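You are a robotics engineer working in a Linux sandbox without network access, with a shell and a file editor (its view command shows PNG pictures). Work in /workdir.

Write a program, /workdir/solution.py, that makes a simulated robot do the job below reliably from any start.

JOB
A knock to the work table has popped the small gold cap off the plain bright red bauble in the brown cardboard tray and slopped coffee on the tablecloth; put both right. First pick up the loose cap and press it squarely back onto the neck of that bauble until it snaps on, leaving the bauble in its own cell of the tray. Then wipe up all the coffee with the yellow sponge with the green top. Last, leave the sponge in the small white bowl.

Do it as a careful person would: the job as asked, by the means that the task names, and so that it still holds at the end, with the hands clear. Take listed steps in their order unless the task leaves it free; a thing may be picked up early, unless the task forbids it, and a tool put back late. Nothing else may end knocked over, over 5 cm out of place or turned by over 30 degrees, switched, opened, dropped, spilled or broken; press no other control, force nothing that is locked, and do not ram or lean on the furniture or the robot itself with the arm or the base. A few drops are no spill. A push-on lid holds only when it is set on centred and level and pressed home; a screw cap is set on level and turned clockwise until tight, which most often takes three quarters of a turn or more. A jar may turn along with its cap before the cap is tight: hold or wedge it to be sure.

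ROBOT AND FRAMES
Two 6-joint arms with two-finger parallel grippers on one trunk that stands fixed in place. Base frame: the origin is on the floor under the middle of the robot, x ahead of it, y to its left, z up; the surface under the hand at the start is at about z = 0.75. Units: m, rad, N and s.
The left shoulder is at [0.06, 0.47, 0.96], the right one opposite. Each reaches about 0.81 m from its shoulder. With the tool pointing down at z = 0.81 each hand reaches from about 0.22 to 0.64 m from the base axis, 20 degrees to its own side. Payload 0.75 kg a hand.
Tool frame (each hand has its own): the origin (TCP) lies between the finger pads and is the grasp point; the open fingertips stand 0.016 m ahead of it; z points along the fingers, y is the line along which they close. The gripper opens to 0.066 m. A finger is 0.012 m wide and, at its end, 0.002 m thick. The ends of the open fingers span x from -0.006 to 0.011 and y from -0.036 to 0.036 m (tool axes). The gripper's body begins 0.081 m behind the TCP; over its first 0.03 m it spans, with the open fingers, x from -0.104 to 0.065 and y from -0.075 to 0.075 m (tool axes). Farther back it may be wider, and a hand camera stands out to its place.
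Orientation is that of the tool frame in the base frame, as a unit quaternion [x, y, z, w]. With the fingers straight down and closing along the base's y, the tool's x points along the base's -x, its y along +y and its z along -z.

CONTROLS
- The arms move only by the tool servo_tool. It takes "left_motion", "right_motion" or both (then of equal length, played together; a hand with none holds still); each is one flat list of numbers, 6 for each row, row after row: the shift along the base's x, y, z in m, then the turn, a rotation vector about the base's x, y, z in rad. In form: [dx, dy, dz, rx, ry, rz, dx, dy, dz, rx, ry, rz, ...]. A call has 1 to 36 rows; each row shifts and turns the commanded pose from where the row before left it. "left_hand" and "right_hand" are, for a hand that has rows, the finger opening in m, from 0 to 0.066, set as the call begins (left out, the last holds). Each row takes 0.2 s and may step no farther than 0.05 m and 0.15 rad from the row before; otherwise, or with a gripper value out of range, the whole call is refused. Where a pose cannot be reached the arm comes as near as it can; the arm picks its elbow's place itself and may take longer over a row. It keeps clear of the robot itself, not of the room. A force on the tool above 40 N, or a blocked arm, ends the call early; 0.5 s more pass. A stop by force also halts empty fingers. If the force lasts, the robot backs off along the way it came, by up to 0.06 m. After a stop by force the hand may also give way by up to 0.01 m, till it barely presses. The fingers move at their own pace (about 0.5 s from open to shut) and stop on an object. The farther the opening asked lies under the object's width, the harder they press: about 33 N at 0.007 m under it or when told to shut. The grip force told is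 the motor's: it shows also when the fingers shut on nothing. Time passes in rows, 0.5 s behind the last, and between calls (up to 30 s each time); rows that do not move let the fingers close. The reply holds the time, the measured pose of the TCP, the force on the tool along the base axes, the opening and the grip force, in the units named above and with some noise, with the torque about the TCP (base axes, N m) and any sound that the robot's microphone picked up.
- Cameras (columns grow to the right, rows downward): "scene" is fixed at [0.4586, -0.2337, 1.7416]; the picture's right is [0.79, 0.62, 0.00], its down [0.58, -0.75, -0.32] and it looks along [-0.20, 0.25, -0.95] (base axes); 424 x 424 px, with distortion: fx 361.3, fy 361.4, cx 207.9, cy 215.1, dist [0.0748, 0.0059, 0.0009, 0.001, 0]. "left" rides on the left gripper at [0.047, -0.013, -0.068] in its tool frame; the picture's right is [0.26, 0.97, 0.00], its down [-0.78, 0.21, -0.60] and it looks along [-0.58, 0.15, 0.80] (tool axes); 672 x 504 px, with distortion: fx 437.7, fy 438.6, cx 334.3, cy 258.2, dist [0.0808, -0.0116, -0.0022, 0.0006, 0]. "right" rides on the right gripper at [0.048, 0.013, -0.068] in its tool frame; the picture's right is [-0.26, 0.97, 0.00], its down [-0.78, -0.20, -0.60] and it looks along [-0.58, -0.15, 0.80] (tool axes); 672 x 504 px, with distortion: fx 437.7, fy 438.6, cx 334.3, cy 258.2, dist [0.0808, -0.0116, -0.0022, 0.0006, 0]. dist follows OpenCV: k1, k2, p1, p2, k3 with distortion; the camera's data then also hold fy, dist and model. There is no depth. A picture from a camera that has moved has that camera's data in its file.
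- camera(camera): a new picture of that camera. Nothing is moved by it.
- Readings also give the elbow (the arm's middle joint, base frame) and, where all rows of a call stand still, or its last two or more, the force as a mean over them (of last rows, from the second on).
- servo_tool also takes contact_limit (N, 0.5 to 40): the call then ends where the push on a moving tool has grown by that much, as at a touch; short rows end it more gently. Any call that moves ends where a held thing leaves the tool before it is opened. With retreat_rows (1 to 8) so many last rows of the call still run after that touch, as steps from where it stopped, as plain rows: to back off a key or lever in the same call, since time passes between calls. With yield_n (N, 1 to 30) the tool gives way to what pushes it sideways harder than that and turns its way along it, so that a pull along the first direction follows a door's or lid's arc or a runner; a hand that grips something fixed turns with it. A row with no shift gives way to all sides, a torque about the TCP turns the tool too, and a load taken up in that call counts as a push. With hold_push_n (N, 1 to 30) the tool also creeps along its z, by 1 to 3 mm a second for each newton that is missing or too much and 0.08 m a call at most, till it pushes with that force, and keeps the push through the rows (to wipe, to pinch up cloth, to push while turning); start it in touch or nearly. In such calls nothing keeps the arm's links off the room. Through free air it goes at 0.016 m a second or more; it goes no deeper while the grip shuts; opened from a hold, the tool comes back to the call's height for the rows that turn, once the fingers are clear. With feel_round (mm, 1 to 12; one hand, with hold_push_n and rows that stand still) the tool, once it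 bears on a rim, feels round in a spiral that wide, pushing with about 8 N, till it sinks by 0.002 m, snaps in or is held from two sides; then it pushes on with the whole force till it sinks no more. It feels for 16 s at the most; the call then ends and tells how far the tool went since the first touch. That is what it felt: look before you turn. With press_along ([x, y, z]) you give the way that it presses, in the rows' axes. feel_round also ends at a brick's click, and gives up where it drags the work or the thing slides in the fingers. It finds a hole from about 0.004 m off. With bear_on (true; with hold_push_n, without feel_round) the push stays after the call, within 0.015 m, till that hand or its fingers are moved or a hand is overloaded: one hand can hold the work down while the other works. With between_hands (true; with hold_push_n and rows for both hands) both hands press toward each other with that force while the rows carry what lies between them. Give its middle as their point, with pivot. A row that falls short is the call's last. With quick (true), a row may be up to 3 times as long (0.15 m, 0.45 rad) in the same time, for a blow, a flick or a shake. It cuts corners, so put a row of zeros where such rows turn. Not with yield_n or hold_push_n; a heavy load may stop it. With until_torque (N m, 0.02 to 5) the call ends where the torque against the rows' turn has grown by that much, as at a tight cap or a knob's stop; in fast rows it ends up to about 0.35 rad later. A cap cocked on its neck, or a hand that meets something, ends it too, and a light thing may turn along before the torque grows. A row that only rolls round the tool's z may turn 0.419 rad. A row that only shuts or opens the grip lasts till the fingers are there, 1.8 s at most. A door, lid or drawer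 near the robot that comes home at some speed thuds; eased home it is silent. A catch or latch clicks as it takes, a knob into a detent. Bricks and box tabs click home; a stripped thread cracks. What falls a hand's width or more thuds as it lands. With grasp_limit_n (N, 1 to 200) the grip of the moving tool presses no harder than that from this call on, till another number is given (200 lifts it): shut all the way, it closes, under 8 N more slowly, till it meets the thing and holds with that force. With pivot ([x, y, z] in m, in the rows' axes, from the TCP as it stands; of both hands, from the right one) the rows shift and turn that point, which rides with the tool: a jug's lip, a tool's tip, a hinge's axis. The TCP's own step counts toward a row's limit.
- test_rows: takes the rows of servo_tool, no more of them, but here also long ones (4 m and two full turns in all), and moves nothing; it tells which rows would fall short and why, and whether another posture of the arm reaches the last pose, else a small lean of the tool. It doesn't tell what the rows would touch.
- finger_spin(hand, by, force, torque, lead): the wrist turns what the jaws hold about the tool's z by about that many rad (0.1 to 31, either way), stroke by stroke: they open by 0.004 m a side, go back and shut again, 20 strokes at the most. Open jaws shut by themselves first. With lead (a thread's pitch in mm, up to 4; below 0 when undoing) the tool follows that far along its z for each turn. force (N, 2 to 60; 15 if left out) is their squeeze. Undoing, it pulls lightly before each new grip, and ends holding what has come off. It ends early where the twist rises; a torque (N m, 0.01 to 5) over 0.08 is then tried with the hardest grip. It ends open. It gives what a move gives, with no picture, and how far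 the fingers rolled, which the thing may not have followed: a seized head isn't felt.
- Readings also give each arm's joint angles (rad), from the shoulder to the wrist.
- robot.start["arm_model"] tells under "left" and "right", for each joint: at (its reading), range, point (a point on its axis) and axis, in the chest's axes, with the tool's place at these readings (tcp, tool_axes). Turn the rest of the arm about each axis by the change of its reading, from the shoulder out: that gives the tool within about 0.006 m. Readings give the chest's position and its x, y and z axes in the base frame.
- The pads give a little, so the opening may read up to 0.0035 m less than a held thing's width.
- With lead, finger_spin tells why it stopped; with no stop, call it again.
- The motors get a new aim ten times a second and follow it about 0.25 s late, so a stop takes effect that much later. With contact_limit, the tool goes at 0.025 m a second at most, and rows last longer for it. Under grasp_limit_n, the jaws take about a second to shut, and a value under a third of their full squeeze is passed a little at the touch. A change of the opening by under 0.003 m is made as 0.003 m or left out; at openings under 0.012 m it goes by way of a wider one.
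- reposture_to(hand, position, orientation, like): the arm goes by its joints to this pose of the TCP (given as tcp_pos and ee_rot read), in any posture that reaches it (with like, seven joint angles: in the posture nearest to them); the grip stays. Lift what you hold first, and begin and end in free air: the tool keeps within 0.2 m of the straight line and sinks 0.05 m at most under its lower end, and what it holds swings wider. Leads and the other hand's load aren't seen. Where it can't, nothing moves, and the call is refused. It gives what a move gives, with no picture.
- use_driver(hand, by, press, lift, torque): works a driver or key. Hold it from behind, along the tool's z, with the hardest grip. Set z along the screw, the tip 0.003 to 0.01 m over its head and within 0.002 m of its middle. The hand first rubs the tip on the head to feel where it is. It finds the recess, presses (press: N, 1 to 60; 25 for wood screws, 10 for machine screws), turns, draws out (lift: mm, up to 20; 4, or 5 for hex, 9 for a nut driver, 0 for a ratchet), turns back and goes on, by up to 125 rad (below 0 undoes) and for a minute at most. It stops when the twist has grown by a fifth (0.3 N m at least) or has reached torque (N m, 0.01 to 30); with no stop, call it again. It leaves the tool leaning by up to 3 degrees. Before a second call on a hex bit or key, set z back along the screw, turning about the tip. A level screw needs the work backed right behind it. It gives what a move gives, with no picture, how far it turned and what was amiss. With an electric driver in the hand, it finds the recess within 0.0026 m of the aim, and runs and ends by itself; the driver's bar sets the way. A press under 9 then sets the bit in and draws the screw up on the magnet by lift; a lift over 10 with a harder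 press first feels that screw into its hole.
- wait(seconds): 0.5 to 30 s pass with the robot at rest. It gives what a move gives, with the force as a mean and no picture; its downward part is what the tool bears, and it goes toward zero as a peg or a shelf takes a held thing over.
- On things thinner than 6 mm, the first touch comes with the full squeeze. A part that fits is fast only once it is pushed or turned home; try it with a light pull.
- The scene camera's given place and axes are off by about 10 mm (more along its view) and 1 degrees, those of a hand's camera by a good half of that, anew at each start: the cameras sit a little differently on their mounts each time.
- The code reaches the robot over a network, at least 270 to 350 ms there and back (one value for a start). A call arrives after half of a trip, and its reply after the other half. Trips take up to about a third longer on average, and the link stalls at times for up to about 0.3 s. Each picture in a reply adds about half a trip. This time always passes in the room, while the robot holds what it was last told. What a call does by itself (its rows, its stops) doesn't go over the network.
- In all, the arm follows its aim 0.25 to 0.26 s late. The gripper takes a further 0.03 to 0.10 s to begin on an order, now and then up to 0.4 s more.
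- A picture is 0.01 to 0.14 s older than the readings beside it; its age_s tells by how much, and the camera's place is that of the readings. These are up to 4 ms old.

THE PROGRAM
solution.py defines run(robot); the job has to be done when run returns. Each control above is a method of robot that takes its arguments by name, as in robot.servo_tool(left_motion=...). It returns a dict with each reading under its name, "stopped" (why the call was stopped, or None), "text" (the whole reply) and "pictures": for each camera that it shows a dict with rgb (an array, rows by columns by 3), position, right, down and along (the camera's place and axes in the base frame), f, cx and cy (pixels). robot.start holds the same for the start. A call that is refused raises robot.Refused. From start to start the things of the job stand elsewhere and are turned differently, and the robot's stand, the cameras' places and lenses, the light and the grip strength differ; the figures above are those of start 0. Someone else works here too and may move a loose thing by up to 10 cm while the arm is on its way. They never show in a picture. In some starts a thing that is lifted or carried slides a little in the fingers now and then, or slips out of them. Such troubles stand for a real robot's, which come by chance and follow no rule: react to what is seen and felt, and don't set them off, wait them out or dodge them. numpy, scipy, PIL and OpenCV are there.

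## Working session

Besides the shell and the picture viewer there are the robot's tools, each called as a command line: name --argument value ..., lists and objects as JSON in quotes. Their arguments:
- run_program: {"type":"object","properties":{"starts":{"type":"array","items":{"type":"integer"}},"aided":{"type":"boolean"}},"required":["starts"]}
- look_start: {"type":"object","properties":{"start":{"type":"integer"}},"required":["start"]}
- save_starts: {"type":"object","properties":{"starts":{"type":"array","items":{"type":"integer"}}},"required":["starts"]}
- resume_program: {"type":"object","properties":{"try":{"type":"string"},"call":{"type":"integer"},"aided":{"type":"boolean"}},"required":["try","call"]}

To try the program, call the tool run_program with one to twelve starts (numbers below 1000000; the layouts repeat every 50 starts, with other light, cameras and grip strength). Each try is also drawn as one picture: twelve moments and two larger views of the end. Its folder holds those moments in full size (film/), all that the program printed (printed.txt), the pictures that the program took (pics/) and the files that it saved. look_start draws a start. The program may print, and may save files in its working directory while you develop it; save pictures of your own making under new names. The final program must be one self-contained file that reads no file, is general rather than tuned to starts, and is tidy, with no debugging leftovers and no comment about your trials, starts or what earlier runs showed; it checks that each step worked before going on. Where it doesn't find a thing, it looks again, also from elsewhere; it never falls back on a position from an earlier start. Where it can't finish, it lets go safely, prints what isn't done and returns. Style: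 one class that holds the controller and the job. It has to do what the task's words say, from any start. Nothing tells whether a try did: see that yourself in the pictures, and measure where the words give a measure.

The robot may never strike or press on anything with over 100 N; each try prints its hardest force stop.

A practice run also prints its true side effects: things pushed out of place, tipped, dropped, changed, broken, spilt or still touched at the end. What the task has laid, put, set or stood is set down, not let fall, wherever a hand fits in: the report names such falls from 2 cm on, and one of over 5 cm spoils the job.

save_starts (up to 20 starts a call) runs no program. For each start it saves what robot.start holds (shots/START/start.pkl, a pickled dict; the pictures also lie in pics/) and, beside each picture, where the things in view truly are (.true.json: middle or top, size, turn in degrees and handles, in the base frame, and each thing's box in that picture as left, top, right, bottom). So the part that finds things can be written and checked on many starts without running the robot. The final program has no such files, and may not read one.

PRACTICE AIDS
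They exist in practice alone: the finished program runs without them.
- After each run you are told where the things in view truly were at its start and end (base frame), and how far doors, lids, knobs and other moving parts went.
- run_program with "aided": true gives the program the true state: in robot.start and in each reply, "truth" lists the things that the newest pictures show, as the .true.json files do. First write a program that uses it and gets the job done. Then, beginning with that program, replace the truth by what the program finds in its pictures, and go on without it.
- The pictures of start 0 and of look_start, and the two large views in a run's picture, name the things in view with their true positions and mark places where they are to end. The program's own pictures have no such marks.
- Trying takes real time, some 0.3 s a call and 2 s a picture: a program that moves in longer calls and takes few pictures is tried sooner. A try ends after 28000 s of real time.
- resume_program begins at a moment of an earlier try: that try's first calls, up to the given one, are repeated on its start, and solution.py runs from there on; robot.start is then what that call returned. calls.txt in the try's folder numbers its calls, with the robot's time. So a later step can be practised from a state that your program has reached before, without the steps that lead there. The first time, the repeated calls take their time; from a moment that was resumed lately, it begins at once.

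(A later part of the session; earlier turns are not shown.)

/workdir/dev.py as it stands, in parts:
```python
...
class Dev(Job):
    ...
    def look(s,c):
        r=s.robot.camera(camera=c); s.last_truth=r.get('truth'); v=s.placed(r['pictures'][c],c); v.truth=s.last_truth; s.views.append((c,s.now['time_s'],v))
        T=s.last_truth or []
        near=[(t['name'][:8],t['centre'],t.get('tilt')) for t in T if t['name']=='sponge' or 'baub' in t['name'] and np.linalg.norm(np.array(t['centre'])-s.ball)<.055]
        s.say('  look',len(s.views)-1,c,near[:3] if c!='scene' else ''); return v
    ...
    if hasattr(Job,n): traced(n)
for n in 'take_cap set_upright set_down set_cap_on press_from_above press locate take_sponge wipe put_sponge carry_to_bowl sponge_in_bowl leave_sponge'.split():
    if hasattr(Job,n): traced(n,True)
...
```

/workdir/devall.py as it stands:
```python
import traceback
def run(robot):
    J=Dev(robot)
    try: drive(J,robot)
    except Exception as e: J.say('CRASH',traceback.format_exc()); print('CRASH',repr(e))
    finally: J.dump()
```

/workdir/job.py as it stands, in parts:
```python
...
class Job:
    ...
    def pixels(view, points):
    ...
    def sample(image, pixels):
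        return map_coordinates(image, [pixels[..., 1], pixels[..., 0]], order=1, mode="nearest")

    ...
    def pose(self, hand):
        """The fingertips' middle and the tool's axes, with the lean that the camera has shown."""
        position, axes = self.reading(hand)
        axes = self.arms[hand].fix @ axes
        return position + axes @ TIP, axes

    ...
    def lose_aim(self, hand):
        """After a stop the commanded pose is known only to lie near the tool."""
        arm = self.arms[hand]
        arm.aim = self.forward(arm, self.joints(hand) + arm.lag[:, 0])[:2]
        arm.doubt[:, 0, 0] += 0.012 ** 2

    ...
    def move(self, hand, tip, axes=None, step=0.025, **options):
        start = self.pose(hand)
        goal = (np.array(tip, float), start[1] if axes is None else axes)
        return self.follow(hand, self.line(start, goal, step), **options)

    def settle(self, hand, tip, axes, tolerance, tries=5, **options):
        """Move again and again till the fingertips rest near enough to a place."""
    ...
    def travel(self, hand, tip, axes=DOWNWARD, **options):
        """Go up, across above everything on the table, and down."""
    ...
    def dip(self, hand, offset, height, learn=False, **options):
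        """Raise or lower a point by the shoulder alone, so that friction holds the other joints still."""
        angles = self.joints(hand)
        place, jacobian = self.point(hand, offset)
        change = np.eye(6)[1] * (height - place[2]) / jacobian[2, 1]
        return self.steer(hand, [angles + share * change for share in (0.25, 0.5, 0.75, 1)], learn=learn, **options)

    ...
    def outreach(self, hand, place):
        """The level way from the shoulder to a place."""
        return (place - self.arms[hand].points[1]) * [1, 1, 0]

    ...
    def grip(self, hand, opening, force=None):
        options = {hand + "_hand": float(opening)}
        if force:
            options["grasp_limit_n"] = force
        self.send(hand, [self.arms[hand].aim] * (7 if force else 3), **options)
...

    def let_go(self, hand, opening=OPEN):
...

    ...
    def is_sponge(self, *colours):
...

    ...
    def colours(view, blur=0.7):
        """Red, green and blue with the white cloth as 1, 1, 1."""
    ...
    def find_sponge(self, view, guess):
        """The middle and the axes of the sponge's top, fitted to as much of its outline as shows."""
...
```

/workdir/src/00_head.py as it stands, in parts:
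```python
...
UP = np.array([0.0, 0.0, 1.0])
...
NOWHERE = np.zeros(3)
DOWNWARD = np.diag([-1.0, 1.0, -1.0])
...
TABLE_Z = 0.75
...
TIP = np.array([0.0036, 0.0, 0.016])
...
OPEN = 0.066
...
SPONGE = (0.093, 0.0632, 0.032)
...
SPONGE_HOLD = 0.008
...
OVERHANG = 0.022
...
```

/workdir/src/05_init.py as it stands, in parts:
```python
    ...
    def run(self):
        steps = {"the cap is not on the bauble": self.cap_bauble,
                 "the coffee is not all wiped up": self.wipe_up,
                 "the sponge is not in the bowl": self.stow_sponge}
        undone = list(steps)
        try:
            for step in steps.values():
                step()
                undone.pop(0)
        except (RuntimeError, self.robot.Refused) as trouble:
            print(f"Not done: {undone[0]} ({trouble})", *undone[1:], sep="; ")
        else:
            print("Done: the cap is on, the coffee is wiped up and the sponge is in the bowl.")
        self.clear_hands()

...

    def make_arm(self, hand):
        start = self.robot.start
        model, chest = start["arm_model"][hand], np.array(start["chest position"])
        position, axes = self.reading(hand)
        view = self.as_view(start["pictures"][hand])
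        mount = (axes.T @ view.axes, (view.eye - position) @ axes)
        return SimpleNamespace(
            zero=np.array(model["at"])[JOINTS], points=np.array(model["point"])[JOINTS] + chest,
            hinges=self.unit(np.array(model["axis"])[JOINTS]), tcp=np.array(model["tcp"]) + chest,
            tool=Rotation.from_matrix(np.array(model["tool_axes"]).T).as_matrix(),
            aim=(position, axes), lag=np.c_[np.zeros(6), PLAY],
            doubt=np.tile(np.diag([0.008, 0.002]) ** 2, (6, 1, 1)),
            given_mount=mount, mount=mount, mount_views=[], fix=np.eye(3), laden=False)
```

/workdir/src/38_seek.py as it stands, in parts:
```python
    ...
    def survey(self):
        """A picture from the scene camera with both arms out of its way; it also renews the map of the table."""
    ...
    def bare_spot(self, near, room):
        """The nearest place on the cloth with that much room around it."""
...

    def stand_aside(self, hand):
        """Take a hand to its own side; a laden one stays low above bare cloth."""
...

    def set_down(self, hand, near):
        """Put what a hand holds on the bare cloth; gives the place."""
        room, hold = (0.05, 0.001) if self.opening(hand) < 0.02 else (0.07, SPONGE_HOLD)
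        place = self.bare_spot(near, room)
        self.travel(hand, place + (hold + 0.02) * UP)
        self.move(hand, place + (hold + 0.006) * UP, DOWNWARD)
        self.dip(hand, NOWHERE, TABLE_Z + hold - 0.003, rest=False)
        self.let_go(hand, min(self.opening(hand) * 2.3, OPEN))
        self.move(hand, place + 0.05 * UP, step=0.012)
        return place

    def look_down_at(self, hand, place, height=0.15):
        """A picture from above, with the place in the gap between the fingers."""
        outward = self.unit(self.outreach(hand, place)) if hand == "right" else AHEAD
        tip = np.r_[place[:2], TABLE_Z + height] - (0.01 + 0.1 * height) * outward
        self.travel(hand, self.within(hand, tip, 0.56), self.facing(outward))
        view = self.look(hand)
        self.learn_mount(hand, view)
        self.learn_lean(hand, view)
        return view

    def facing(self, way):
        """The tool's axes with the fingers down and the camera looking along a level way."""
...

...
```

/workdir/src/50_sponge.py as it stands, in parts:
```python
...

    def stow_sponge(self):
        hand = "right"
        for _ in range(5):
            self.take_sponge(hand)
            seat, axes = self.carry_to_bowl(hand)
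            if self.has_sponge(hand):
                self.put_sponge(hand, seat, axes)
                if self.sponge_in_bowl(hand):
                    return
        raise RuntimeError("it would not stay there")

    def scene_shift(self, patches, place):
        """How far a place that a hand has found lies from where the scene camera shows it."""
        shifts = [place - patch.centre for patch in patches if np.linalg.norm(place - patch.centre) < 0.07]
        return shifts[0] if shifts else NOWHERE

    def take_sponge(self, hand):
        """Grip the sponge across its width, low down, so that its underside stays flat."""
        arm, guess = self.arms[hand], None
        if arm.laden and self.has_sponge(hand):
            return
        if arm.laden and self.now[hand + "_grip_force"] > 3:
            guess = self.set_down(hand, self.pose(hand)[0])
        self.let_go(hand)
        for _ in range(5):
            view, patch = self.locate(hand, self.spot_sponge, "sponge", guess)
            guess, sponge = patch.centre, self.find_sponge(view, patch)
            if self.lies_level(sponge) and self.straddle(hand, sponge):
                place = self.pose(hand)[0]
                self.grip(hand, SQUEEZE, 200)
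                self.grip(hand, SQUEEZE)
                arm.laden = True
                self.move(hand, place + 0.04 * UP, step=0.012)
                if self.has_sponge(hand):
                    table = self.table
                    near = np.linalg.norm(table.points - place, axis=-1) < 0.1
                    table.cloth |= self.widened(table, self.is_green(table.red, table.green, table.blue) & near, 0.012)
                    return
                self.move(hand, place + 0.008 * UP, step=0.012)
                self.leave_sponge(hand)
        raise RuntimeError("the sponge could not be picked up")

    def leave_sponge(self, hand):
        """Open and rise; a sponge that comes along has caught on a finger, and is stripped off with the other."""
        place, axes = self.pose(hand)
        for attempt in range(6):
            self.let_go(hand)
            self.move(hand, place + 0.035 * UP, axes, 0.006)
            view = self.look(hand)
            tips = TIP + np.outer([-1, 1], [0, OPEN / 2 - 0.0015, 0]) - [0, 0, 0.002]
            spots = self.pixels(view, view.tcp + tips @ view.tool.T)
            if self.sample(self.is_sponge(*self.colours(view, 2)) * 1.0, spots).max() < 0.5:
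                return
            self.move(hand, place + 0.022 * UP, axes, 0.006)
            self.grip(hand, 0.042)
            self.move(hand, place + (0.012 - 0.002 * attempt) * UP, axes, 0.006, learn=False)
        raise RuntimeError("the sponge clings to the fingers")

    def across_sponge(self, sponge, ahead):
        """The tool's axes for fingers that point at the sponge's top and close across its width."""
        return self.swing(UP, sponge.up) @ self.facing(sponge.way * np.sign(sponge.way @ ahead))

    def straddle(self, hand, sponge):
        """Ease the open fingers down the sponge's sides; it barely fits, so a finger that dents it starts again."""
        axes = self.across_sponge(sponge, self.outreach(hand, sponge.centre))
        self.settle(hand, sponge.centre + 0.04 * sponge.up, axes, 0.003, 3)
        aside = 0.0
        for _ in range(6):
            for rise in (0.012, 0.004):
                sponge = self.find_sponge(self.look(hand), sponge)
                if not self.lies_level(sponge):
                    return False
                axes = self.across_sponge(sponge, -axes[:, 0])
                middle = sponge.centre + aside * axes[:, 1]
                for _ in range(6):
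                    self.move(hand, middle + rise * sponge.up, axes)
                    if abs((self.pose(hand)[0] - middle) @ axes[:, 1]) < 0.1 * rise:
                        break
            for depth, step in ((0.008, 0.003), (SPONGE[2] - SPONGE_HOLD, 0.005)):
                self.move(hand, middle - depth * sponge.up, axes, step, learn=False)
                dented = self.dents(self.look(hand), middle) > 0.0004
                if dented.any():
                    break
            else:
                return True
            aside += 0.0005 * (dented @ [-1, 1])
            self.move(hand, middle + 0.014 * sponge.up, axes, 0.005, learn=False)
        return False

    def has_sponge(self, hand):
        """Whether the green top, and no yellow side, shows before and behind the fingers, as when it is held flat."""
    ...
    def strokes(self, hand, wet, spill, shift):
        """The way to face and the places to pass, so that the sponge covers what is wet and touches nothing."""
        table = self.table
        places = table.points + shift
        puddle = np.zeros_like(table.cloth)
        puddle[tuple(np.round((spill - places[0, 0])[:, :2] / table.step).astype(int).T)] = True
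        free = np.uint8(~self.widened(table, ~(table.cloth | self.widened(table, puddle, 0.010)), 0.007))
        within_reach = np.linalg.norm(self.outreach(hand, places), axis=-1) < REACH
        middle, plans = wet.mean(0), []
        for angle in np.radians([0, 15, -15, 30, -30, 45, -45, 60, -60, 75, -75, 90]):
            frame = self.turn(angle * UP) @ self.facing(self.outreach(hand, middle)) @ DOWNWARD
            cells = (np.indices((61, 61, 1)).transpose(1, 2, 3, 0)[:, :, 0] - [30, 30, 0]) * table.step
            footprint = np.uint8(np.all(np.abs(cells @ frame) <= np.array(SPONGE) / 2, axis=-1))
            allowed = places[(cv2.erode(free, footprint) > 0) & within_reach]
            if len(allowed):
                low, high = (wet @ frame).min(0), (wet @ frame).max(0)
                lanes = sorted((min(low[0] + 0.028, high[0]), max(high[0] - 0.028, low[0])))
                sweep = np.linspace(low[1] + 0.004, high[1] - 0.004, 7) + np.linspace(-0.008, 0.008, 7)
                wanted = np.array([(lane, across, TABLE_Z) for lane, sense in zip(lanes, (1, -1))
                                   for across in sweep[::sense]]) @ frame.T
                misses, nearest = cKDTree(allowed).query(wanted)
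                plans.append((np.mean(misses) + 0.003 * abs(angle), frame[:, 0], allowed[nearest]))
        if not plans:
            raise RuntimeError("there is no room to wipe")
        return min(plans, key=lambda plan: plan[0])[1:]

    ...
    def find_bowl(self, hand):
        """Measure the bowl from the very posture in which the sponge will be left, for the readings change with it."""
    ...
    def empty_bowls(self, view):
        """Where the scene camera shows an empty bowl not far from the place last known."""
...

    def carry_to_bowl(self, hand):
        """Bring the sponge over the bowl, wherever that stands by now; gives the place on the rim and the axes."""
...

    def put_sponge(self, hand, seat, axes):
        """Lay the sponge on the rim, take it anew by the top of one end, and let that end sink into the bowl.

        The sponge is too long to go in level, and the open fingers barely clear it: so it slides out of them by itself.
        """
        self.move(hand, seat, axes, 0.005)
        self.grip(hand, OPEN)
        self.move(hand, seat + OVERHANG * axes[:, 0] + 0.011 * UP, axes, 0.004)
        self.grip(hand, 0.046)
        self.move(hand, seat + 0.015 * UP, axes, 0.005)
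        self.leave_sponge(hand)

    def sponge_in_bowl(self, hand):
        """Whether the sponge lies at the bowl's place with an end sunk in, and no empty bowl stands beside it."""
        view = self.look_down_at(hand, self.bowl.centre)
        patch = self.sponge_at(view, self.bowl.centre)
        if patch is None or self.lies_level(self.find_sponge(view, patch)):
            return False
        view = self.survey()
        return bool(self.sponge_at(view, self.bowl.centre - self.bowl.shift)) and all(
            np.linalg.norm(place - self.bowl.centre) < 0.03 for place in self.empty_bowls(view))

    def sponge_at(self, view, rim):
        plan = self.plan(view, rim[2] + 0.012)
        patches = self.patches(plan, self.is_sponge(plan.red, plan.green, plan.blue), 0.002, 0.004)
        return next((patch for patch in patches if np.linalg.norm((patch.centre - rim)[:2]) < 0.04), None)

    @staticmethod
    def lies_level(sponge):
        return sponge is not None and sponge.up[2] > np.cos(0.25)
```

View /workdir/tmp/a.png

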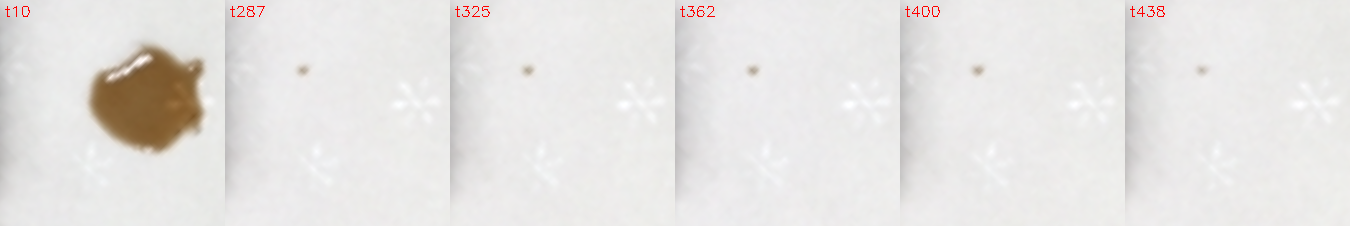

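```bash
cd /workdir && python - <<'E'
p='src/50_sponge.py'; s=open(p).read()
def rep(a,b):
    global s
    assert s.count(a)==1,(s.count(a),a); s=s.replace(a,b)
def between(a,b,new):
    global s
    i=s.index(a); j=s.index(b,i) if b else len(s); s=s[:i]+new+s[j:]
between('    def stow_sponge(self):','    def scene_shift','''    def stow_sponge(self):
        hand = "right"
        if self.bowl is None:
            self.find_bowl(hand)
        for _ in range(5):
            self.take_sponge(hand)
            seat, axes = self.carry_to_bowl(hand)
            if self.has_sponge(hand):
                self.put_sponge(hand, seat, axes)
                if self.tuck_in(hand) and self.bowl_is_filled():
                    return
        raise RuntimeError("it would not stay there")

''')
rep('''                self.move(hand, place + 0.008 * UP, step=0.012)
                self.leave_sponge(hand)
''','''                self.move(hand, place + 0.008 * UP, step=0.012)
                self.leave_sponge(hand, sponge.centre[2])
''')
between('    def leave_sponge(self, hand):','    def across_sponge','''    def leave_sponge(self, hand, height):
        """Open and rise above the sponge's top; if it comes along on a finger, strip it off with the other one."""
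        place, axes = self.pose(hand)
        top = np.r_[place[:2], height]
        for attempt in range(6):
            self.let_go(hand)
            self.move(hand, top + 0.024 * UP, axes, 0.006, learn=False)
            view = self.look(hand)
            tips = TIP + np.outer([-1, 1], [0, OPEN / 2 - 0.0015, 0]) - [0, 0, 0.002]
            spots = self.pixels(view, view.tcp + tips @ view.tool.T)
            if self.sample(self.is_sponge(*self.colours(view, 2)) * 1.0, spots).max() < 0.5:
                return
            self.move(hand, top + 0.005 * UP, axes, 0.006, learn=False)
            self.grip(hand, 0.042)
            self.move(hand, top - (0.004 + 0.002 * attempt) * UP, axes, 0.006, learn=False)
        raise RuntimeError("the sponge clings to the fingers")

''')
rep('''            self.move(hand, middle + 0.014 * sponge.up, axes, 0.005, learn=False)
''','''            self.leave_sponge(hand, middle[2])
''')
rep('''                misses, nearest = cKDTree(allowed).query(wanted)
                plans.append((np.mean(misses) + 0.003 * abs(angle), frame[:, 0], allowed[nearest]))
''','''                misses, nearest = cKDTree(allowed).query(wanted)
                offsets = np.abs((wet[:, None] - allowed[nearest]) @ frame) - np.array(SPONGE) / 2
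                bare = np.maximum(offsets[..., :2].max(2).min(1) + 0.008, 0)
                plans.append((misses.mean() + 3 * bare.max() + 0.003 * abs(angle), frame[:, 0], allowed[nearest]))
''')
between('    def put_sponge(self, hand, seat, axes):','    def sponge_at','''    def put_sponge(self, hand, seat, axes):
        """Lay the sponge on the rim, take it anew by the top of one end, and let that end sink into the bowl.

        It is too long to go in level, and the open fingers barely clear it: this way it slides out of them by itself.
        """
        outward = -axes[:, 0]
        self.move(hand, seat, axes, 0.005)
        self.grip(hand, OPEN)
        self.move(hand, seat - 0.024 * outward + 0.011 * UP, axes, 0.004)
        laid = SimpleNamespace(centre=self.bowl.centre + SPONGE[2] * UP, way=outward)
        seen = self.find_sponge(self.look(hand), laid)
        off = (seen.centre - laid.centre) * [1, 1, 0] if self.lies_level(seen) else NOWHERE
        self.grip(hand, 0.046)
        place = self.pose(hand)[0]
        goal = place + OVERHANG * outward - np.clip(off, -0.012, 0.012)
        self.move(hand, place + 0.008 * UP, axes, 0.005)
        self.settle(hand, goal + 0.008 * UP, axes, 0.002, 3, step=0.008)
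        self.move(hand, goal + 0.001 * UP, axes, 0.005)
        self.leave_sponge(hand, laid.centre[2])

    def tuck_in(self, hand):
        """Nudge a sponge that still rests on the rim till one end has sunk; False if it is not on the bowl."""
        for _ in range(5):
            view = self.look_down_at(hand, self.bowl.centre)
            patch = self.sponge_at(view, self.bowl.centre)
            sponge = patch and self.find_sponge(view, patch)
            if patch is None or (self.lies_level(sponge) and sponge.centre[2] < self.bowl.centre[2]):
                return False
            if sponge is None or sponge.up[2] < np.cos(0.5):
                return True
            self.nudge(hand, sponge)
        return not self.lies_level(sponge)

    def nudge(self, hand, sponge):
        """With shut fingers, push a level sponge farther off the middle, or press down the low end of a tilted one."""
        off = (sponge.centre - self.bowl.centre) * [1, 1, 0]
        way = sponge.way * np.sign(sponge.way @ (off + 0.08 * UP))
        if self.lies_level(sponge):
            end = sponge.centre - (SPONGE[0] / 2 + 0.005) * way - SPONGE[2] / 2 * UP
            start, goal = end - 0.012 * way, end + max(OVERHANG - off @ way, 0.004) * way
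            stops = [start + 0.03 * UP, start, goal, start]
        else:
            end = sponge.centre - 0.028 * way
            stops = [end + 0.02 * UP, end, end - 0.015 * UP + 0.004 * way, end]
        axes = self.facing(self.outreach(hand, end))
        self.settle(hand, stops[0], axes, 0.003, 3, **{hand + "_hand": 0.008})
        for stop in stops[1:] + stops[:1]:
            self.move(hand, stop, axes, 0.005)
        self.grip(hand, OPEN)

    def bowl_is_filled(self):
        """Whether the scene camera, too, shows the sponge at the bowl's place and no empty bowl beside it."""
        view = self.survey()
        return bool(self.sponge_at(view, self.bowl.centre - self.bowl.shift)) and all(
            np.linalg.norm(place - self.bowl.centre) < 0.03 for place in self.empty_bowls(view))

''')
open(p,'w').write(s)
p='src/38_seek.py'; s=open(p).read()
between('    def set_down(self, hand, near):','    def look_down_at','''    def set_down(self, hand, near):
        """Put what a hand holds on the bare cloth; gives the place."""
        room, hold = (0.05, 0.001) if hand == "left" else (0.07, SPONGE_HOLD + 0.008)
        place = self.bare_spot(near, room)
        self.travel(hand, place + (hold + 0.02) * UP)
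        self.move(hand, place + (hold + 0.006) * UP, DOWNWARD)
        self.dip(hand, NOWHERE, TABLE_Z + hold - 0.003, rest=False)
        if hand == "left":
            self.let_go(hand, 0.035)
        else:
            self.leave_sponge(hand, TABLE_Z + SPONGE[2])
        self.move(hand, place + 0.06 * UP, step=0.012)
        return place

''')
open(p,'w').write(s)
p='src/05_init.py'; s=open(p).read()
between('        undone = list(steps)','    def make_arm','''        undone = []
        for failure, step in {**steps, "the hands are not clear": self.clear_hands}.items():
            try:
                step()
            except (RuntimeError, self.robot.Refused) as trouble:
                undone.append(f"{failure} ({trouble})")
        print("Not done: " + "; ".join(undone) if undone else "Done: cap on, coffee wiped up, sponge in the bowl.")

    def clear_hands(self):
        """Set down on bare cloth whatever is still held, and stand aside."""
        for hand, arm in self.arms.items():
            if arm.laden:
                self.lose_aim(hand)
                self.set_down(hand, self.pose(hand)[0])
            self.stand_aside(hand)

''')
rep('''self.stow_sponge}
''','''self.stow_sponge,
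                 "the hands are not clear": self.clear_hands}
''')
rep('{**steps, "the hands are not clear": self.clear_hands}.items()','steps.items()')
open(p,'w').write(s)
p='devbase.py'; s=open(p).read()
rep("carry_to_bowl sponge_in_bowl leave_sponge'","carry_to_bowl tuck_in nudge bowl_is_filled leave_sponge'")
open(p,'w').write(s)
E
sed -i 's/^OVERHANG = .*/OVERHANG = 0.024/; s/^REACH = .*/REACH = 0.59/' src/00_head.py
cat > devx.py <<'E'
def drive(J,robot):
    h='right'; J.lose_aim(h); J.lose_aim('left')
    J.look(h); T={t['name']:np.array(t['centre']) for t in J.last_truth}
    J.bowl=SimpleNamespace(centre=T['weighing bowl']+0.025*UP,fix=np.eye(3),shift=NOWHERE)
    print(J.tuck_in(h))
E
cat devbase.py devall.py devx.py > dev.py; ./build.sh dev.py; python -c "import solution"; awk '$2>247 && $2<249.5' runs/046_start226/calls.txt; awk '$2>466 && $2<468.5' runs/046_start225/calls.txt
```

```text
110 248.1 s servo_tool
111 248.5 s camera
190 467.4 s servo_tool
191 467.8 s camera
```

```bash
cd /workdir; cat devx.py; cat build.sh; wc -l src/*; cat src/50_sponge.py
```

```text
def drive(J,robot):
    h='right'; J.lose_aim(h); J.lose_aim('left')
    J.look(h); T={t['name']:np.array(t['centre']) for t in J.last_truth}
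    J.bowl=SimpleNamespace(centre=T['weighing bowl']+0.025*UP,fix=np.eye(3),shift=NOWHERE)
    print(J.tuck_in(h))
#!/bin/bash
cd /workdir; cat src/*.py > job.py; if [ -n "$1" ]; then cat job.py $1 > solution.py; fi
   54 src/00_head.py
   46 src/05_init.py
   92 src/10_geom.py
  190 src/15_arm.py
  130 src/20_calib.py
  143 src/25_plan.py
  150 src/30_close.py
   44 src/32_held.py
   73 src/34_sponge_fit.py
   82 src/38_seek.py
  208 src/40_cap.py
  273 src/50_sponge.py
 1485 total
    # ----------------------------------------------- the coffee and the sponge

    def wipe_up(self):
        """Wipe till the scene camera shows no stain; the bowl is measured first, while the hand can still see."""
        hand = "right"
        self.find_bowl(hand)
        coffee = self.locate(hand, self.spot_coffee, "coffee")[1]
        fix = self.arms[hand].fix
        shift = self.scene_shift(self.spot_coffee(self.survey()), coffee.centre)
        wet = coffee.points
        for _ in range(6):
            self.take_sponge(hand)
            self.arms[hand].fix = fix
            self.wipe(hand, wet, coffee.points, shift)
            stains = self.spot_stains(self.survey(), coffee.points - shift)
            if self.has_sponge(hand):
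                if not stains:
                    return
                wet = np.vstack([stain.points for stain in stains]) + shift
        raise RuntimeError("stains remain")

    def stow_sponge(self):
        hand = "right"
        if self.bowl is None:
            self.find_bowl(hand)
        for _ in range(5):
            self.take_sponge(hand)
            seat, axes = self.carry_to_bowl(hand)
            if self.has_sponge(hand):
                self.put_sponge(hand, seat, axes)
                if self.tuck_in(hand) and self.bowl_is_filled():
                    return
        raise RuntimeError("it would not stay there")

    def scene_shift(self, patches, place):
        """How far a place that a hand has found lies from where the scene camera shows it."""
        shifts = [place - patch.centre for patch in patches if np.linalg.norm(place - patch.centre) < 0.07]
        return shifts[0] if shifts else NOWHERE

    def take_sponge(self, hand):
        """Grip the sponge across its width, low down, so that its underside stays flat."""
        arm, guess = self.arms[hand], None
        if arm.laden and self.has_sponge(hand):
            return
        if arm.laden and self.now[hand + "_grip_force"] > 3:
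            guess = self.set_down(hand, self.pose(hand)[0])
        self.let_go(hand)
        for _ in range(5):
            view, patch = self.locate(hand, self.spot_sponge, "sponge", guess)
            guess, sponge = patch.centre, self.find_sponge(view, patch)
            if self.lies_level(sponge) and self.straddle(hand, sponge):
                place = self.pose(hand)[0]
                self.grip(hand, SQUEEZE, 200)
                self.grip(hand, SQUEEZE)
                arm.laden = True
                self.move(hand, place + 0.04 * UP, step=0.012)
                if self.has_sponge(hand):
                    table = self.table
                    near = np.linalg.norm(table.points - place, axis=-1) < 0.1
                    table.cloth |= self.widened(table, self.is_green(table.red, table.green, table.blue) & near, 0.012)
                    return
                self.move(hand, place + 0.008 * UP, step=0.012)
                self.leave_sponge(hand, sponge.centre[2])
        raise RuntimeError("the sponge could not be picked up")

    def leave_sponge(self, hand, height):
        """Open and rise above the sponge's top; if it comes along on a finger, strip it off with the other one."""
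        place, axes = self.pose(hand)
        top = np.r_[place[:2], height]
        for attempt in range(6):
            self.let_go(hand)
            self.move(hand, top + 0.024 * UP, axes, 0.006, learn=False)
            view = self.look(hand)
            tips = TIP + np.outer([-1, 1], [0, OPEN / 2 - 0.0015, 0]) - [0, 0, 0.002]
            spots = self.pixels(view, view.tcp + tips @ view.tool.T)
            if self.sample(self.is_sponge(*self.colours(view, 2)) * 1.0, spots).max() < 0.5:
                return
            self.move(hand, top + 0.005 * UP, axes, 0.006, learn=False)
            self.grip(hand, 0.042)
            self.move(hand, top - (0.004 + 0.002 * attempt) * UP, axes, 0.006, learn=False)
        raise RuntimeError("the sponge clings to the fingers")

    def across_sponge(self, sponge, ahead):
        """The tool's axes for fingers that point at the sponge's top and close across its width."""
        return self.swing(UP, sponge.up) @ self.facing(sponge.way * np.sign(sponge.way @ ahead))

    def straddle(self, hand, sponge):
        """Ease the open fingers down the sponge's sides; it barely fits, so a finger that dents it starts again."""
        axes = self.across_sponge(sponge, self.outreach(hand, sponge.centre))
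        self.settle(hand, sponge.centre + 0.04 * sponge.up, axes, 0.003, 3)
        aside = 0.0
        for _ in range(6):
            for rise in (0.012, 0.004):
                sponge = self.find_sponge(self.look(hand), sponge)
                if not self.lies_level(sponge):
                    return False
                axes = self.across_sponge(sponge, -axes[:, 0])
                middle = sponge.centre + aside * axes[:, 1]
                for _ in range(6):
                    self.move(hand, middle + rise * sponge.up, axes)
                    if abs((self.pose(hand)[0] - middle) @ axes[:, 1]) < 0.1 * rise:
                        break
            for depth, step in ((0.008, 0.003), (SPONGE[2] - SPONGE_HOLD, 0.005)):
                self.move(hand, middle - depth * sponge.up, axes, step, learn=False)
                dented = self.dents(self.look(hand), middle) > 0.0004
                if dented.any():
                    break
            else:
                return True
            aside += 0.0005 * (dented @ [-1, 1])
            self.leave_sponge(hand, middle[2])
        return False

    def has_sponge(self, hand):
        """Whether the green top, and no yellow side, shows before and behind the fingers, as when it is held flat."""
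        view = self.look(hand)
        colours, hidden = self.colours(view, 2), self.finger_mask(view)

        def share(mask, xs, ys):
            points = [(TIP[0] + x, y, TIP[2] + SPONGE_HOLD - SPONGE[2]) for x in xs for y in ys]
            return self.sample(mask * 1.0, self.pixels(view, view.tcp + np.array(points) @ view.tool.T)).mean()

        ends = [share(self.is_green(*colours), end * np.array([0.012, 0.02, 0.028]), (-0.01, 0, 0.01)) for end in (-1, 1)]
        sides = share(self.is_yellow(*colours) & ~hidden, np.linspace(-0.02, 0.02, 21), np.linspace(-0.02, 0.02, 21))
        return min(ends) > 0.7 and sides < 0.02

    def strokes(self, hand, wet, spill, shift):
        """The way to face and the places to pass, so that the sponge covers what is wet and touches nothing."""
        table = self.table
        places = table.points + shift
        puddle = np.zeros_like(table.cloth)
        puddle[tuple(np.round((spill - places[0, 0])[:, :2] / table.step).astype(int).T)] = True
        free = np.uint8(~self.widened(table, ~(table.cloth | self.widened(table, puddle, 0.010)), 0.007))
        within_reach = np.linalg.norm(self.outreach(hand, places), axis=-1) < REACH
        middle, plans = wet.mean(0), []
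        for angle in np.radians([0, 15, -15, 30, -30, 45, -45, 60, -60, 75, -75, 90]):
            frame = self.turn(angle * UP) @ self.facing(self.outreach(hand, middle)) @ DOWNWARD
            cells = (np.indices((61, 61, 1)).transpose(1, 2, 3, 0)[:, :, 0] - [30, 30, 0]) * table.step
            footprint = np.uint8(np.all(np.abs(cells @ frame) <= np.array(SPONGE) / 2, axis=-1))
            allowed = places[(cv2.erode(free, footprint) > 0) & within_reach]
            if len(allowed):
                low, high = (wet @ frame).min(0), (wet @ frame).max(0)
                lanes = sorted((min(low[0] + 0.028, high[0]), max(high[0] - 0.028, low[0])))
                sweep = np.linspace(low[1] + 0.004, high[1] - 0.004, 7) + np.linspace(-0.008, 0.008, 7)
                wanted = np.array([(lane, across, TABLE_Z) for lane, sense in zip(lanes, (1, -1))
                                   for across in sweep[::sense]]) @ frame.T
                misses, nearest = cKDTree(allowed).query(wanted)
                offsets = np.abs((wet[:, None] - allowed[nearest]) @ frame) - np.array(SPONGE) / 2
                bare = np.maximum(offsets[..., :2].max(2).min(1) + 0.008, 0)
                plans.append((misses.mean() + 3 * bare.max() + 0.003 * abs(angle), frame[:, 0], allowed[nearest]))
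        if not plans:
            raise RuntimeError("there is no room to wipe")
        return min(plans, key=lambda plan: plan[0])[1:]

    def wipe(self, hand, wet, spill, shift):
        """Rub round over the wet places, twice one way and twice the other."""
        way, places = self.strokes(hand, wet, spill, shift)
        axes, places = self.facing(way), places + (SPONGE_HOLD - 0.004) * UP
        self.travel(hand, places[0] + 0.03 * UP, axes)
        self.move(hand, places[0] + 0.012 * UP, axes)
        for lap in (places, places, places[::-1], places[::-1]):
            stops = [self.pose(hand)[0], *lap, lap[0]]
            way = [place for start, goal in zip(stops, stops[1:])
                   for place in np.linspace(start, goal, 2 + int(np.linalg.norm(goal - start) / 0.009))[1:]]
            if not self.follow(hand, [(place, axes) for place in way], learn=False, rest=False):
                break
        self.move(hand, self.pose(hand)[0] + 0.04 * UP, step=0.012)

    # ------------------------------------------------------------- the bowl

    def find_bowl(self, hand):
        """Measure the bowl from the very posture in which the sponge will be left, for the readings change with it."""
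        guess = None
        for _ in range(5):
            guess = self.locate(hand, self.spot_bowl, "bowl", guess)[1].centre
            self.bowl = SimpleNamespace(centre=guess, fix=self.arms[hand].fix)
            for _ in range(2):
                self.hover_over_bowl(hand)
                rim = self.find_rim(self.look(hand), self.bowl.centre)
                self.bowl.centre = rim.centre
            if rim.score > 1.15:
                break
        self.bowl.shift = self.scene_shift(self.spot_bowl(self.survey()), self.bowl.centre)

    def hover_over_bowl(self, hand):
        """Bring the fingertips above the place where they lay the sponge on the rim; gives that place."""
        self.arms[hand].fix = self.bowl.fix
        seat = self.bowl.centre + (SPONGE_HOLD + 0.001) * UP
        axes = self.facing(self.outreach(hand, seat))
        self.travel(hand, seat + 0.04 * UP, axes)
        self.settle(hand, seat + 0.014 * UP, axes, 0.0015, 4)
        return seat, axes

    def empty_bowls(self, view):
        """Where the scene camera shows an empty bowl not far from the place last known."""
        places = [bowl.centre + self.bowl.shift for bowl in self.spot_bowl(view) if bowl.score > 0.7]
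        return [place for place in places if np.linalg.norm(place - self.bowl.centre) < 0.15]

    def carry_to_bowl(self, hand):
        """Bring the sponge over the bowl, wherever that stands by now; gives the place on the rim and the axes."""
        for attempt in range(4):
            moved = [place for place in self.empty_bowls(self.survey())[:1]
                     if np.linalg.norm(place - self.bowl.centre) > 0.008]
            self.bowl.centre = moved[0] if moved else self.bowl.centre
            seat = self.hover_over_bowl(hand)
            if self.rim_beneath(self.look(hand), self.bowl.centre) or (attempt and not moved):
                break
        return seat

    def put_sponge(self, hand, seat, axes):
        """Lay the sponge on the rim, take it anew by the top of one end, and let that end sink into the bowl.

        It is too long to go in level, and the open fingers barely clear it: this way it slides out of them by itself.
        """
        outward = -axes[:, 0]
        self.move(hand, seat, axes, 0.005)
        self.grip(hand, OPEN)
        self.move(hand, seat - 0.024 * outward + 0.011 * UP, axes, 0.004)
        laid = SimpleNamespace(centre=self.bowl.centre + SPONGE[2] * UP, way=outward)
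        seen = self.find_sponge(self.look(hand), laid)
        off = (seen.centre - laid.centre) * [1, 1, 0] if self.lies_level(seen) else NOWHERE
        self.grip(hand, 0.046)
        place = self.pose(hand)[0]
        goal = place + OVERHANG * outward - np.clip(off, -0.012, 0.012)
        self.move(hand, place + 0.008 * UP, axes, 0.005)
        self.settle(hand, goal + 0.008 * UP, axes, 0.002, 3, step=0.008)
        self.move(hand, goal + 0.001 * UP, axes, 0.005)
        self.leave_sponge(hand, laid.centre[2])

    def tuck_in(self, hand):
        """Nudge a sponge that still rests on the rim till one end has sunk; False if it is not on the bowl."""
        for _ in range(5):
            view = self.look_down_at(hand, self.bowl.centre)
            patch = self.sponge_at(view, self.bowl.centre)
            sponge = patch and self.find_sponge(view, patch)
            if patch is None or (self.lies_level(sponge) and sponge.centre[2] < self.bowl.centre[2]):
                return False
            if sponge is None or sponge.up[2] < np.cos(0.5):
                return True
            self.nudge(hand, sponge)
        return not self.lies_level(sponge)

    def nudge(self, hand, sponge):
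        """With shut fingers, push a level sponge farther off the middle, or press down the low end of a tilted one."""
        off = (sponge.centre - self.bowl.centre) * [1, 1, 0]
        way = sponge.way * np.sign(sponge.way @ (off + 0.08 * UP))
        if self.lies_level(sponge):
            end = sponge.centre - (SPONGE[0] / 2 + 0.005) * way - SPONGE[2] / 2 * UP
            start, goal = end - 0.012 * way, end + max(OVERHANG - off @ way, 0.004) * way
            stops = [start + 0.03 * UP, start, goal, start]
        else:
            end = sponge.centre - 0.028 * way
            stops = [end + 0.02 * UP, end, end - 0.015 * UP + 0.004 * way, end]
        axes = self.facing(self.outreach(hand, end))
        self.settle(hand, stops[0], axes, 0.003, 3, **{hand + "_hand": 0.008})
        for stop in stops[1:] + stops[:1]:
            self.move(hand, stop, axes, 0.005)
        self.grip(hand, OPEN)

    def bowl_is_filled(self):
        """Whether the scene camera, too, shows the sponge at the bowl's place and no empty bowl beside it."""
        view = self.survey()
        return bool(self.sponge_at(view, self.bowl.centre - self.bowl.shift)) and all(
            np.linalg.norm(place - self.bowl.centre) < 0.03 for place in self.empty_bowls(view))

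    def sponge_at(self, view, rim):
        plan = self.plan(view, rim[2] + 0.012)
        patches = self.patches(plan, self.is_sponge(plan.red, plan.green, plan.blue), 0.002, 0.004)
        return next((patch for patch in patches if np.linalg.norm((patch.centre - rim)[:2]) < 0.04), None)

    @staticmethod
    def lies_level(sponge):
        return sponge is not None and sponge.up[2] > np.cos(0.25)
```

```bash
cd /workdir; cat devbase.py devall.py devx.py > dev.py; ./build.sh dev.py; cat src/00_head.py src/05_init.py; cat devbase.py devall.py
```

```text
"""Cap the red bauble, wipe up the coffee and leave the sponge in the bowl."""
from itertools import chain, cycle
from types import SimpleNamespace

import cv2
import numpy as np
from scipy.ndimage import binary_fill_holes, gaussian_filter, map_coordinates
from scipy.optimize import least_squares
from scipy.spatial import cKDTree
from scipy.spatial.transform import Rotation

UP = np.array([0.0, 0.0, 1.0])
AHEAD = np.array([1.0, 0.0, 0.0])
NOWHERE = np.zeros(3)
DOWNWARD = np.diag([-1.0, 1.0, -1.0])
JOINTS = [0, 1, 3, 4, 5, 6]
TABLE_Z = 0.75

# The fingers in the tool frame; y counts outward from a pad's face.
TIP = np.array([0.0036, 0.0, 0.016])
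FINGER_EDGES = (
    ((0.0095, 0.0042, 0.0110), (0.0142, 0.0142, -0.0120)),
    ((0.0072, -0.0001, 0.0160), (0.0000, -0.0001, 0.0160)),
    ((-0.0020, 0.0001, 0.0140), (-0.0129, 0.0031, -0.0160)),
)
PLAY = np.array([0.003, 0.015, 0.009, 0.003, 0.005, 0.003])
STIFFNESS = np.array([120.0, 200.0, 260.0, 40.0, 37.0, 40.0])
OPEN = 0.066
REACH = 0.59
TRAVEL_Z = 0.88

CAP_RADIUS = 0.008
CAP_HEIGHT = 0.0085
PETAL_RADIUS = 0.009
PETAL_DROP = 0.003
BALL_RADIUS = 0.030
BALL_Z = 0.784
NECK_RISE = 0.035
CROWN_RISE = 0.033
NECK_RADIUS = 0.0066
BORE_RADIUS = 0.00615
AIMS = [(x, 0.0, 0.0) for x in (-0.0008, -0.0008, -0.0015, 0.0, -0.0008, 0.0007, -0.0022)]
SPONGE = (0.093, 0.0632, 0.032)
SPONGE_CORNER = 0.008
SPONGE_HOLD = 0.008
SQUEEZE = 0.030
OVERHANG = 0.024
BOWL_RADIUS = 0.050
BOWL_HEIGHT = 0.049


class Job:
    """The controller of both arms and the steps of the job."""

    def __init__(self, robot):
        self.robot = robot
        self.now = dict(robot.start)
        self.arms = {hand: self.make_arm(hand) for hand in ("left", "right")}
        self.ball = self.arms["left"].tcp
        self.cap = None
        self.aims = cycle(np.array(AIMS))
        self.table = None
        self.bowl = None
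        self.snapped = False

    def run(self):
        steps = {"the cap is not on the bauble": self.cap_bauble,
                 "the coffee is not all wiped up": self.wipe_up,
                 "the sponge is not in the bowl": self.stow_sponge,
                 "the hands are not clear": self.clear_hands}
        undone = []
        for failure, step in steps.items():
            try:
                step()
            except (RuntimeError, self.robot.Refused) as trouble:
                undone.append(f"{failure} ({trouble})")
        print("Not done: " + "; ".join(undone) if undone else "Done: cap on, coffee wiped up, sponge in the bowl.")

    def clear_hands(self):
        """Set down on bare cloth whatever is still held, and stand aside."""
        for hand, arm in self.arms.items():
            if arm.laden:
                self.lose_aim(hand)
                self.set_down(hand, self.pose(hand)[0])
            self.stand_aside(hand)

    def make_arm(self, hand):
        start = self.robot.start
        model, chest = start["arm_model"][hand], np.array(start["chest position"])
        position, axes = self.reading(hand)
        view = self.as_view(start["pictures"][hand])
        mount = (axes.T @ view.axes, (view.eye - position) @ axes)
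        return SimpleNamespace(
            zero=np.array(model["at"])[JOINTS], points=np.array(model["point"])[JOINTS] + chest,
            hinges=self.unit(np.array(model["axis"])[JOINTS]), tcp=np.array(model["tcp"]) + chest,
            tool=Rotation.from_matrix(np.array(model["tool_axes"]).T).as_matrix(),
            aim=(position, axes), lag=np.c_[np.zeros(6), PLAY],
            doubt=np.tile(np.diag([0.008, 0.002]) ** 2, (6, 1, 1)),
            given_mount=mount, mount=mount, mount_views=[], fix=np.eye(3), laden=False)


import pickle
np.set_printoptions(linewidth=200,suppress=True,precision=1)
class Dev(Job):
    def __init__(s,robot):
        s.views=[]; s.file=open('log.txt','w')
        for h in ('left','right'):
            if h not in robot.start.setdefault('pictures',{}): robot.start['pictures'][h]=robot.camera(camera=h)['pictures'][h]
        super().__init__(robot)
    def say(s,*a): print('t%.0f'%s.now['time_s'],*a,file=s.file,flush=True)
    def sound(s):
        return ' '.join(l for l in s.now['text'].split('\n') if not l.startswith(('left_','right_','chest','time_s','stops so far')) and 'joints allow' not in l)
    def send(s,hand,aims,**k):
        r=super().send(hand,aims,**k)
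        s.say('   .',hand[0],s.pose(hand)[0]*1e3,'F',np.array(s.now[hand+'_force']),'w %.1f g %.0f'%(s.opening(hand)*1e3,s.now[hand+'_grip_force']),'q',np.round(np.array(s.now[hand+'_joint angles'])[JOINTS]*57.3).astype(int),s.sound(),s.now['stopped'] or '')
        if s.sound(): s.say('!!',s.sound()[:150])
        return r
    def look(s,c):
        r=s.robot.camera(camera=c); s.last_truth=r.get('truth'); v=s.placed(r['pictures'][c],c); v.truth=s.last_truth; s.views.append((c,s.now['time_s'],v))
        T=s.last_truth or []
        near=[(t['name'][:8],t['centre'],t.get('tilt')) for t in T if t['name']=='sponge' or 'baub' in t['name'] and np.linalg.norm(np.array(t['centre'])-s.ball)<.055]
        s.say('  look',len(s.views)-1,c,near[:3] if c!='scene' else ''); return v
    def dump(s):
        for c,t,v in s.views: v.__dict__.pop('hidden',None)
        pickle.dump(s.views,open('views.pkl','wb'))
def brief(x):
    if isinstance(x,np.ndarray): return str(x*1e3) if x.size<4 else '.'
    if isinstance(x,(float,np.floating)): return '%.4g'%x
    if isinstance(x,(list,tuple)): return '('+' '.join(map(brief,x[:4]))+')'
    if isinstance(x,SimpleNamespace): return 'view' if hasattr(x,'rgb') else '{'+' '.join(k+'='+brief(v) for k,v in vars(x).items() if k in('centre','score','share','axis','way','doubt','length','width','up'))+'}'
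    return getattr(x,'__name__',str(x))
def traced(name,before=False):
    f=getattr(Job,name)
    def g(s,*a,**k):
        if before: s.say('>',name,brief(a))
        r=f(s,*a,**k)
        if not before or r is not None: s.say(name,brief(r))
        return r
    g.__name__=name; setattr(Dev,name,g)
for n in 'spot_cap spot_bauble spot_sponge spot_coffee spot_bowl find_vertical find_neck find_held sits_as_before cap_on_neck cap_on_cloth dents straddle spot_stains find_rim scene_shift has_sponge find_sponge rim_beneath'.split():
    if hasattr(Job,n): traced(n)
for n in 'take_cap set_upright set_down set_cap_on press_from_above press locate take_sponge wipe put_sponge carry_to_bowl tuck_in nudge bowl_is_filled leave_sponge'.split():
    if hasattr(Job,n): traced(n,True)
def _touch(s,held,mouth,axes,deep):
    r=Job.touch_neck(s,held,mouth,axes,deep); off=s.point('left',held)[0]-mouth
    s.say('TOUCH',r>deep,'off',off*1e3,'aim',(mouth-s.ball)*1e3,'held',held*1e3,'F',np.array(s.now['left_force'])); return r
Dev.touch_neck=_touch
def _put(s,hand,*a):
    send=s.send
    def spy(h,aims,**k):
        r=send(h,aims,**k); T=[]
        for c in (h,'scene'):
            s.look(c); T+=s.last_truth or []
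        D={t['name'][-6:]:(np.array(t['centre'])*1e3).round().astype(int).tolist() for t in T if 'bowl' in t['name'] or t['name']=='sponge'}
        s.say('PUT tip',s.pose(h)[0]*1e3,D); return r
    s.say('> put_sponge',s.bowl.centre*1e3)
    if 'truth' in s.robot.start: s.send=spy
    Job.put_sponge(s,hand,*a); s.__dict__.pop('send',None)
Dev.put_sponge=_put
import traceback
def run(robot):
    J=Dev(robot)
    try: drive(J,robot)
    except Exception as e: J.say('CRASH',traceback.format_exc()); print('CRASH',repr(e))
    finally: J.dump()
```

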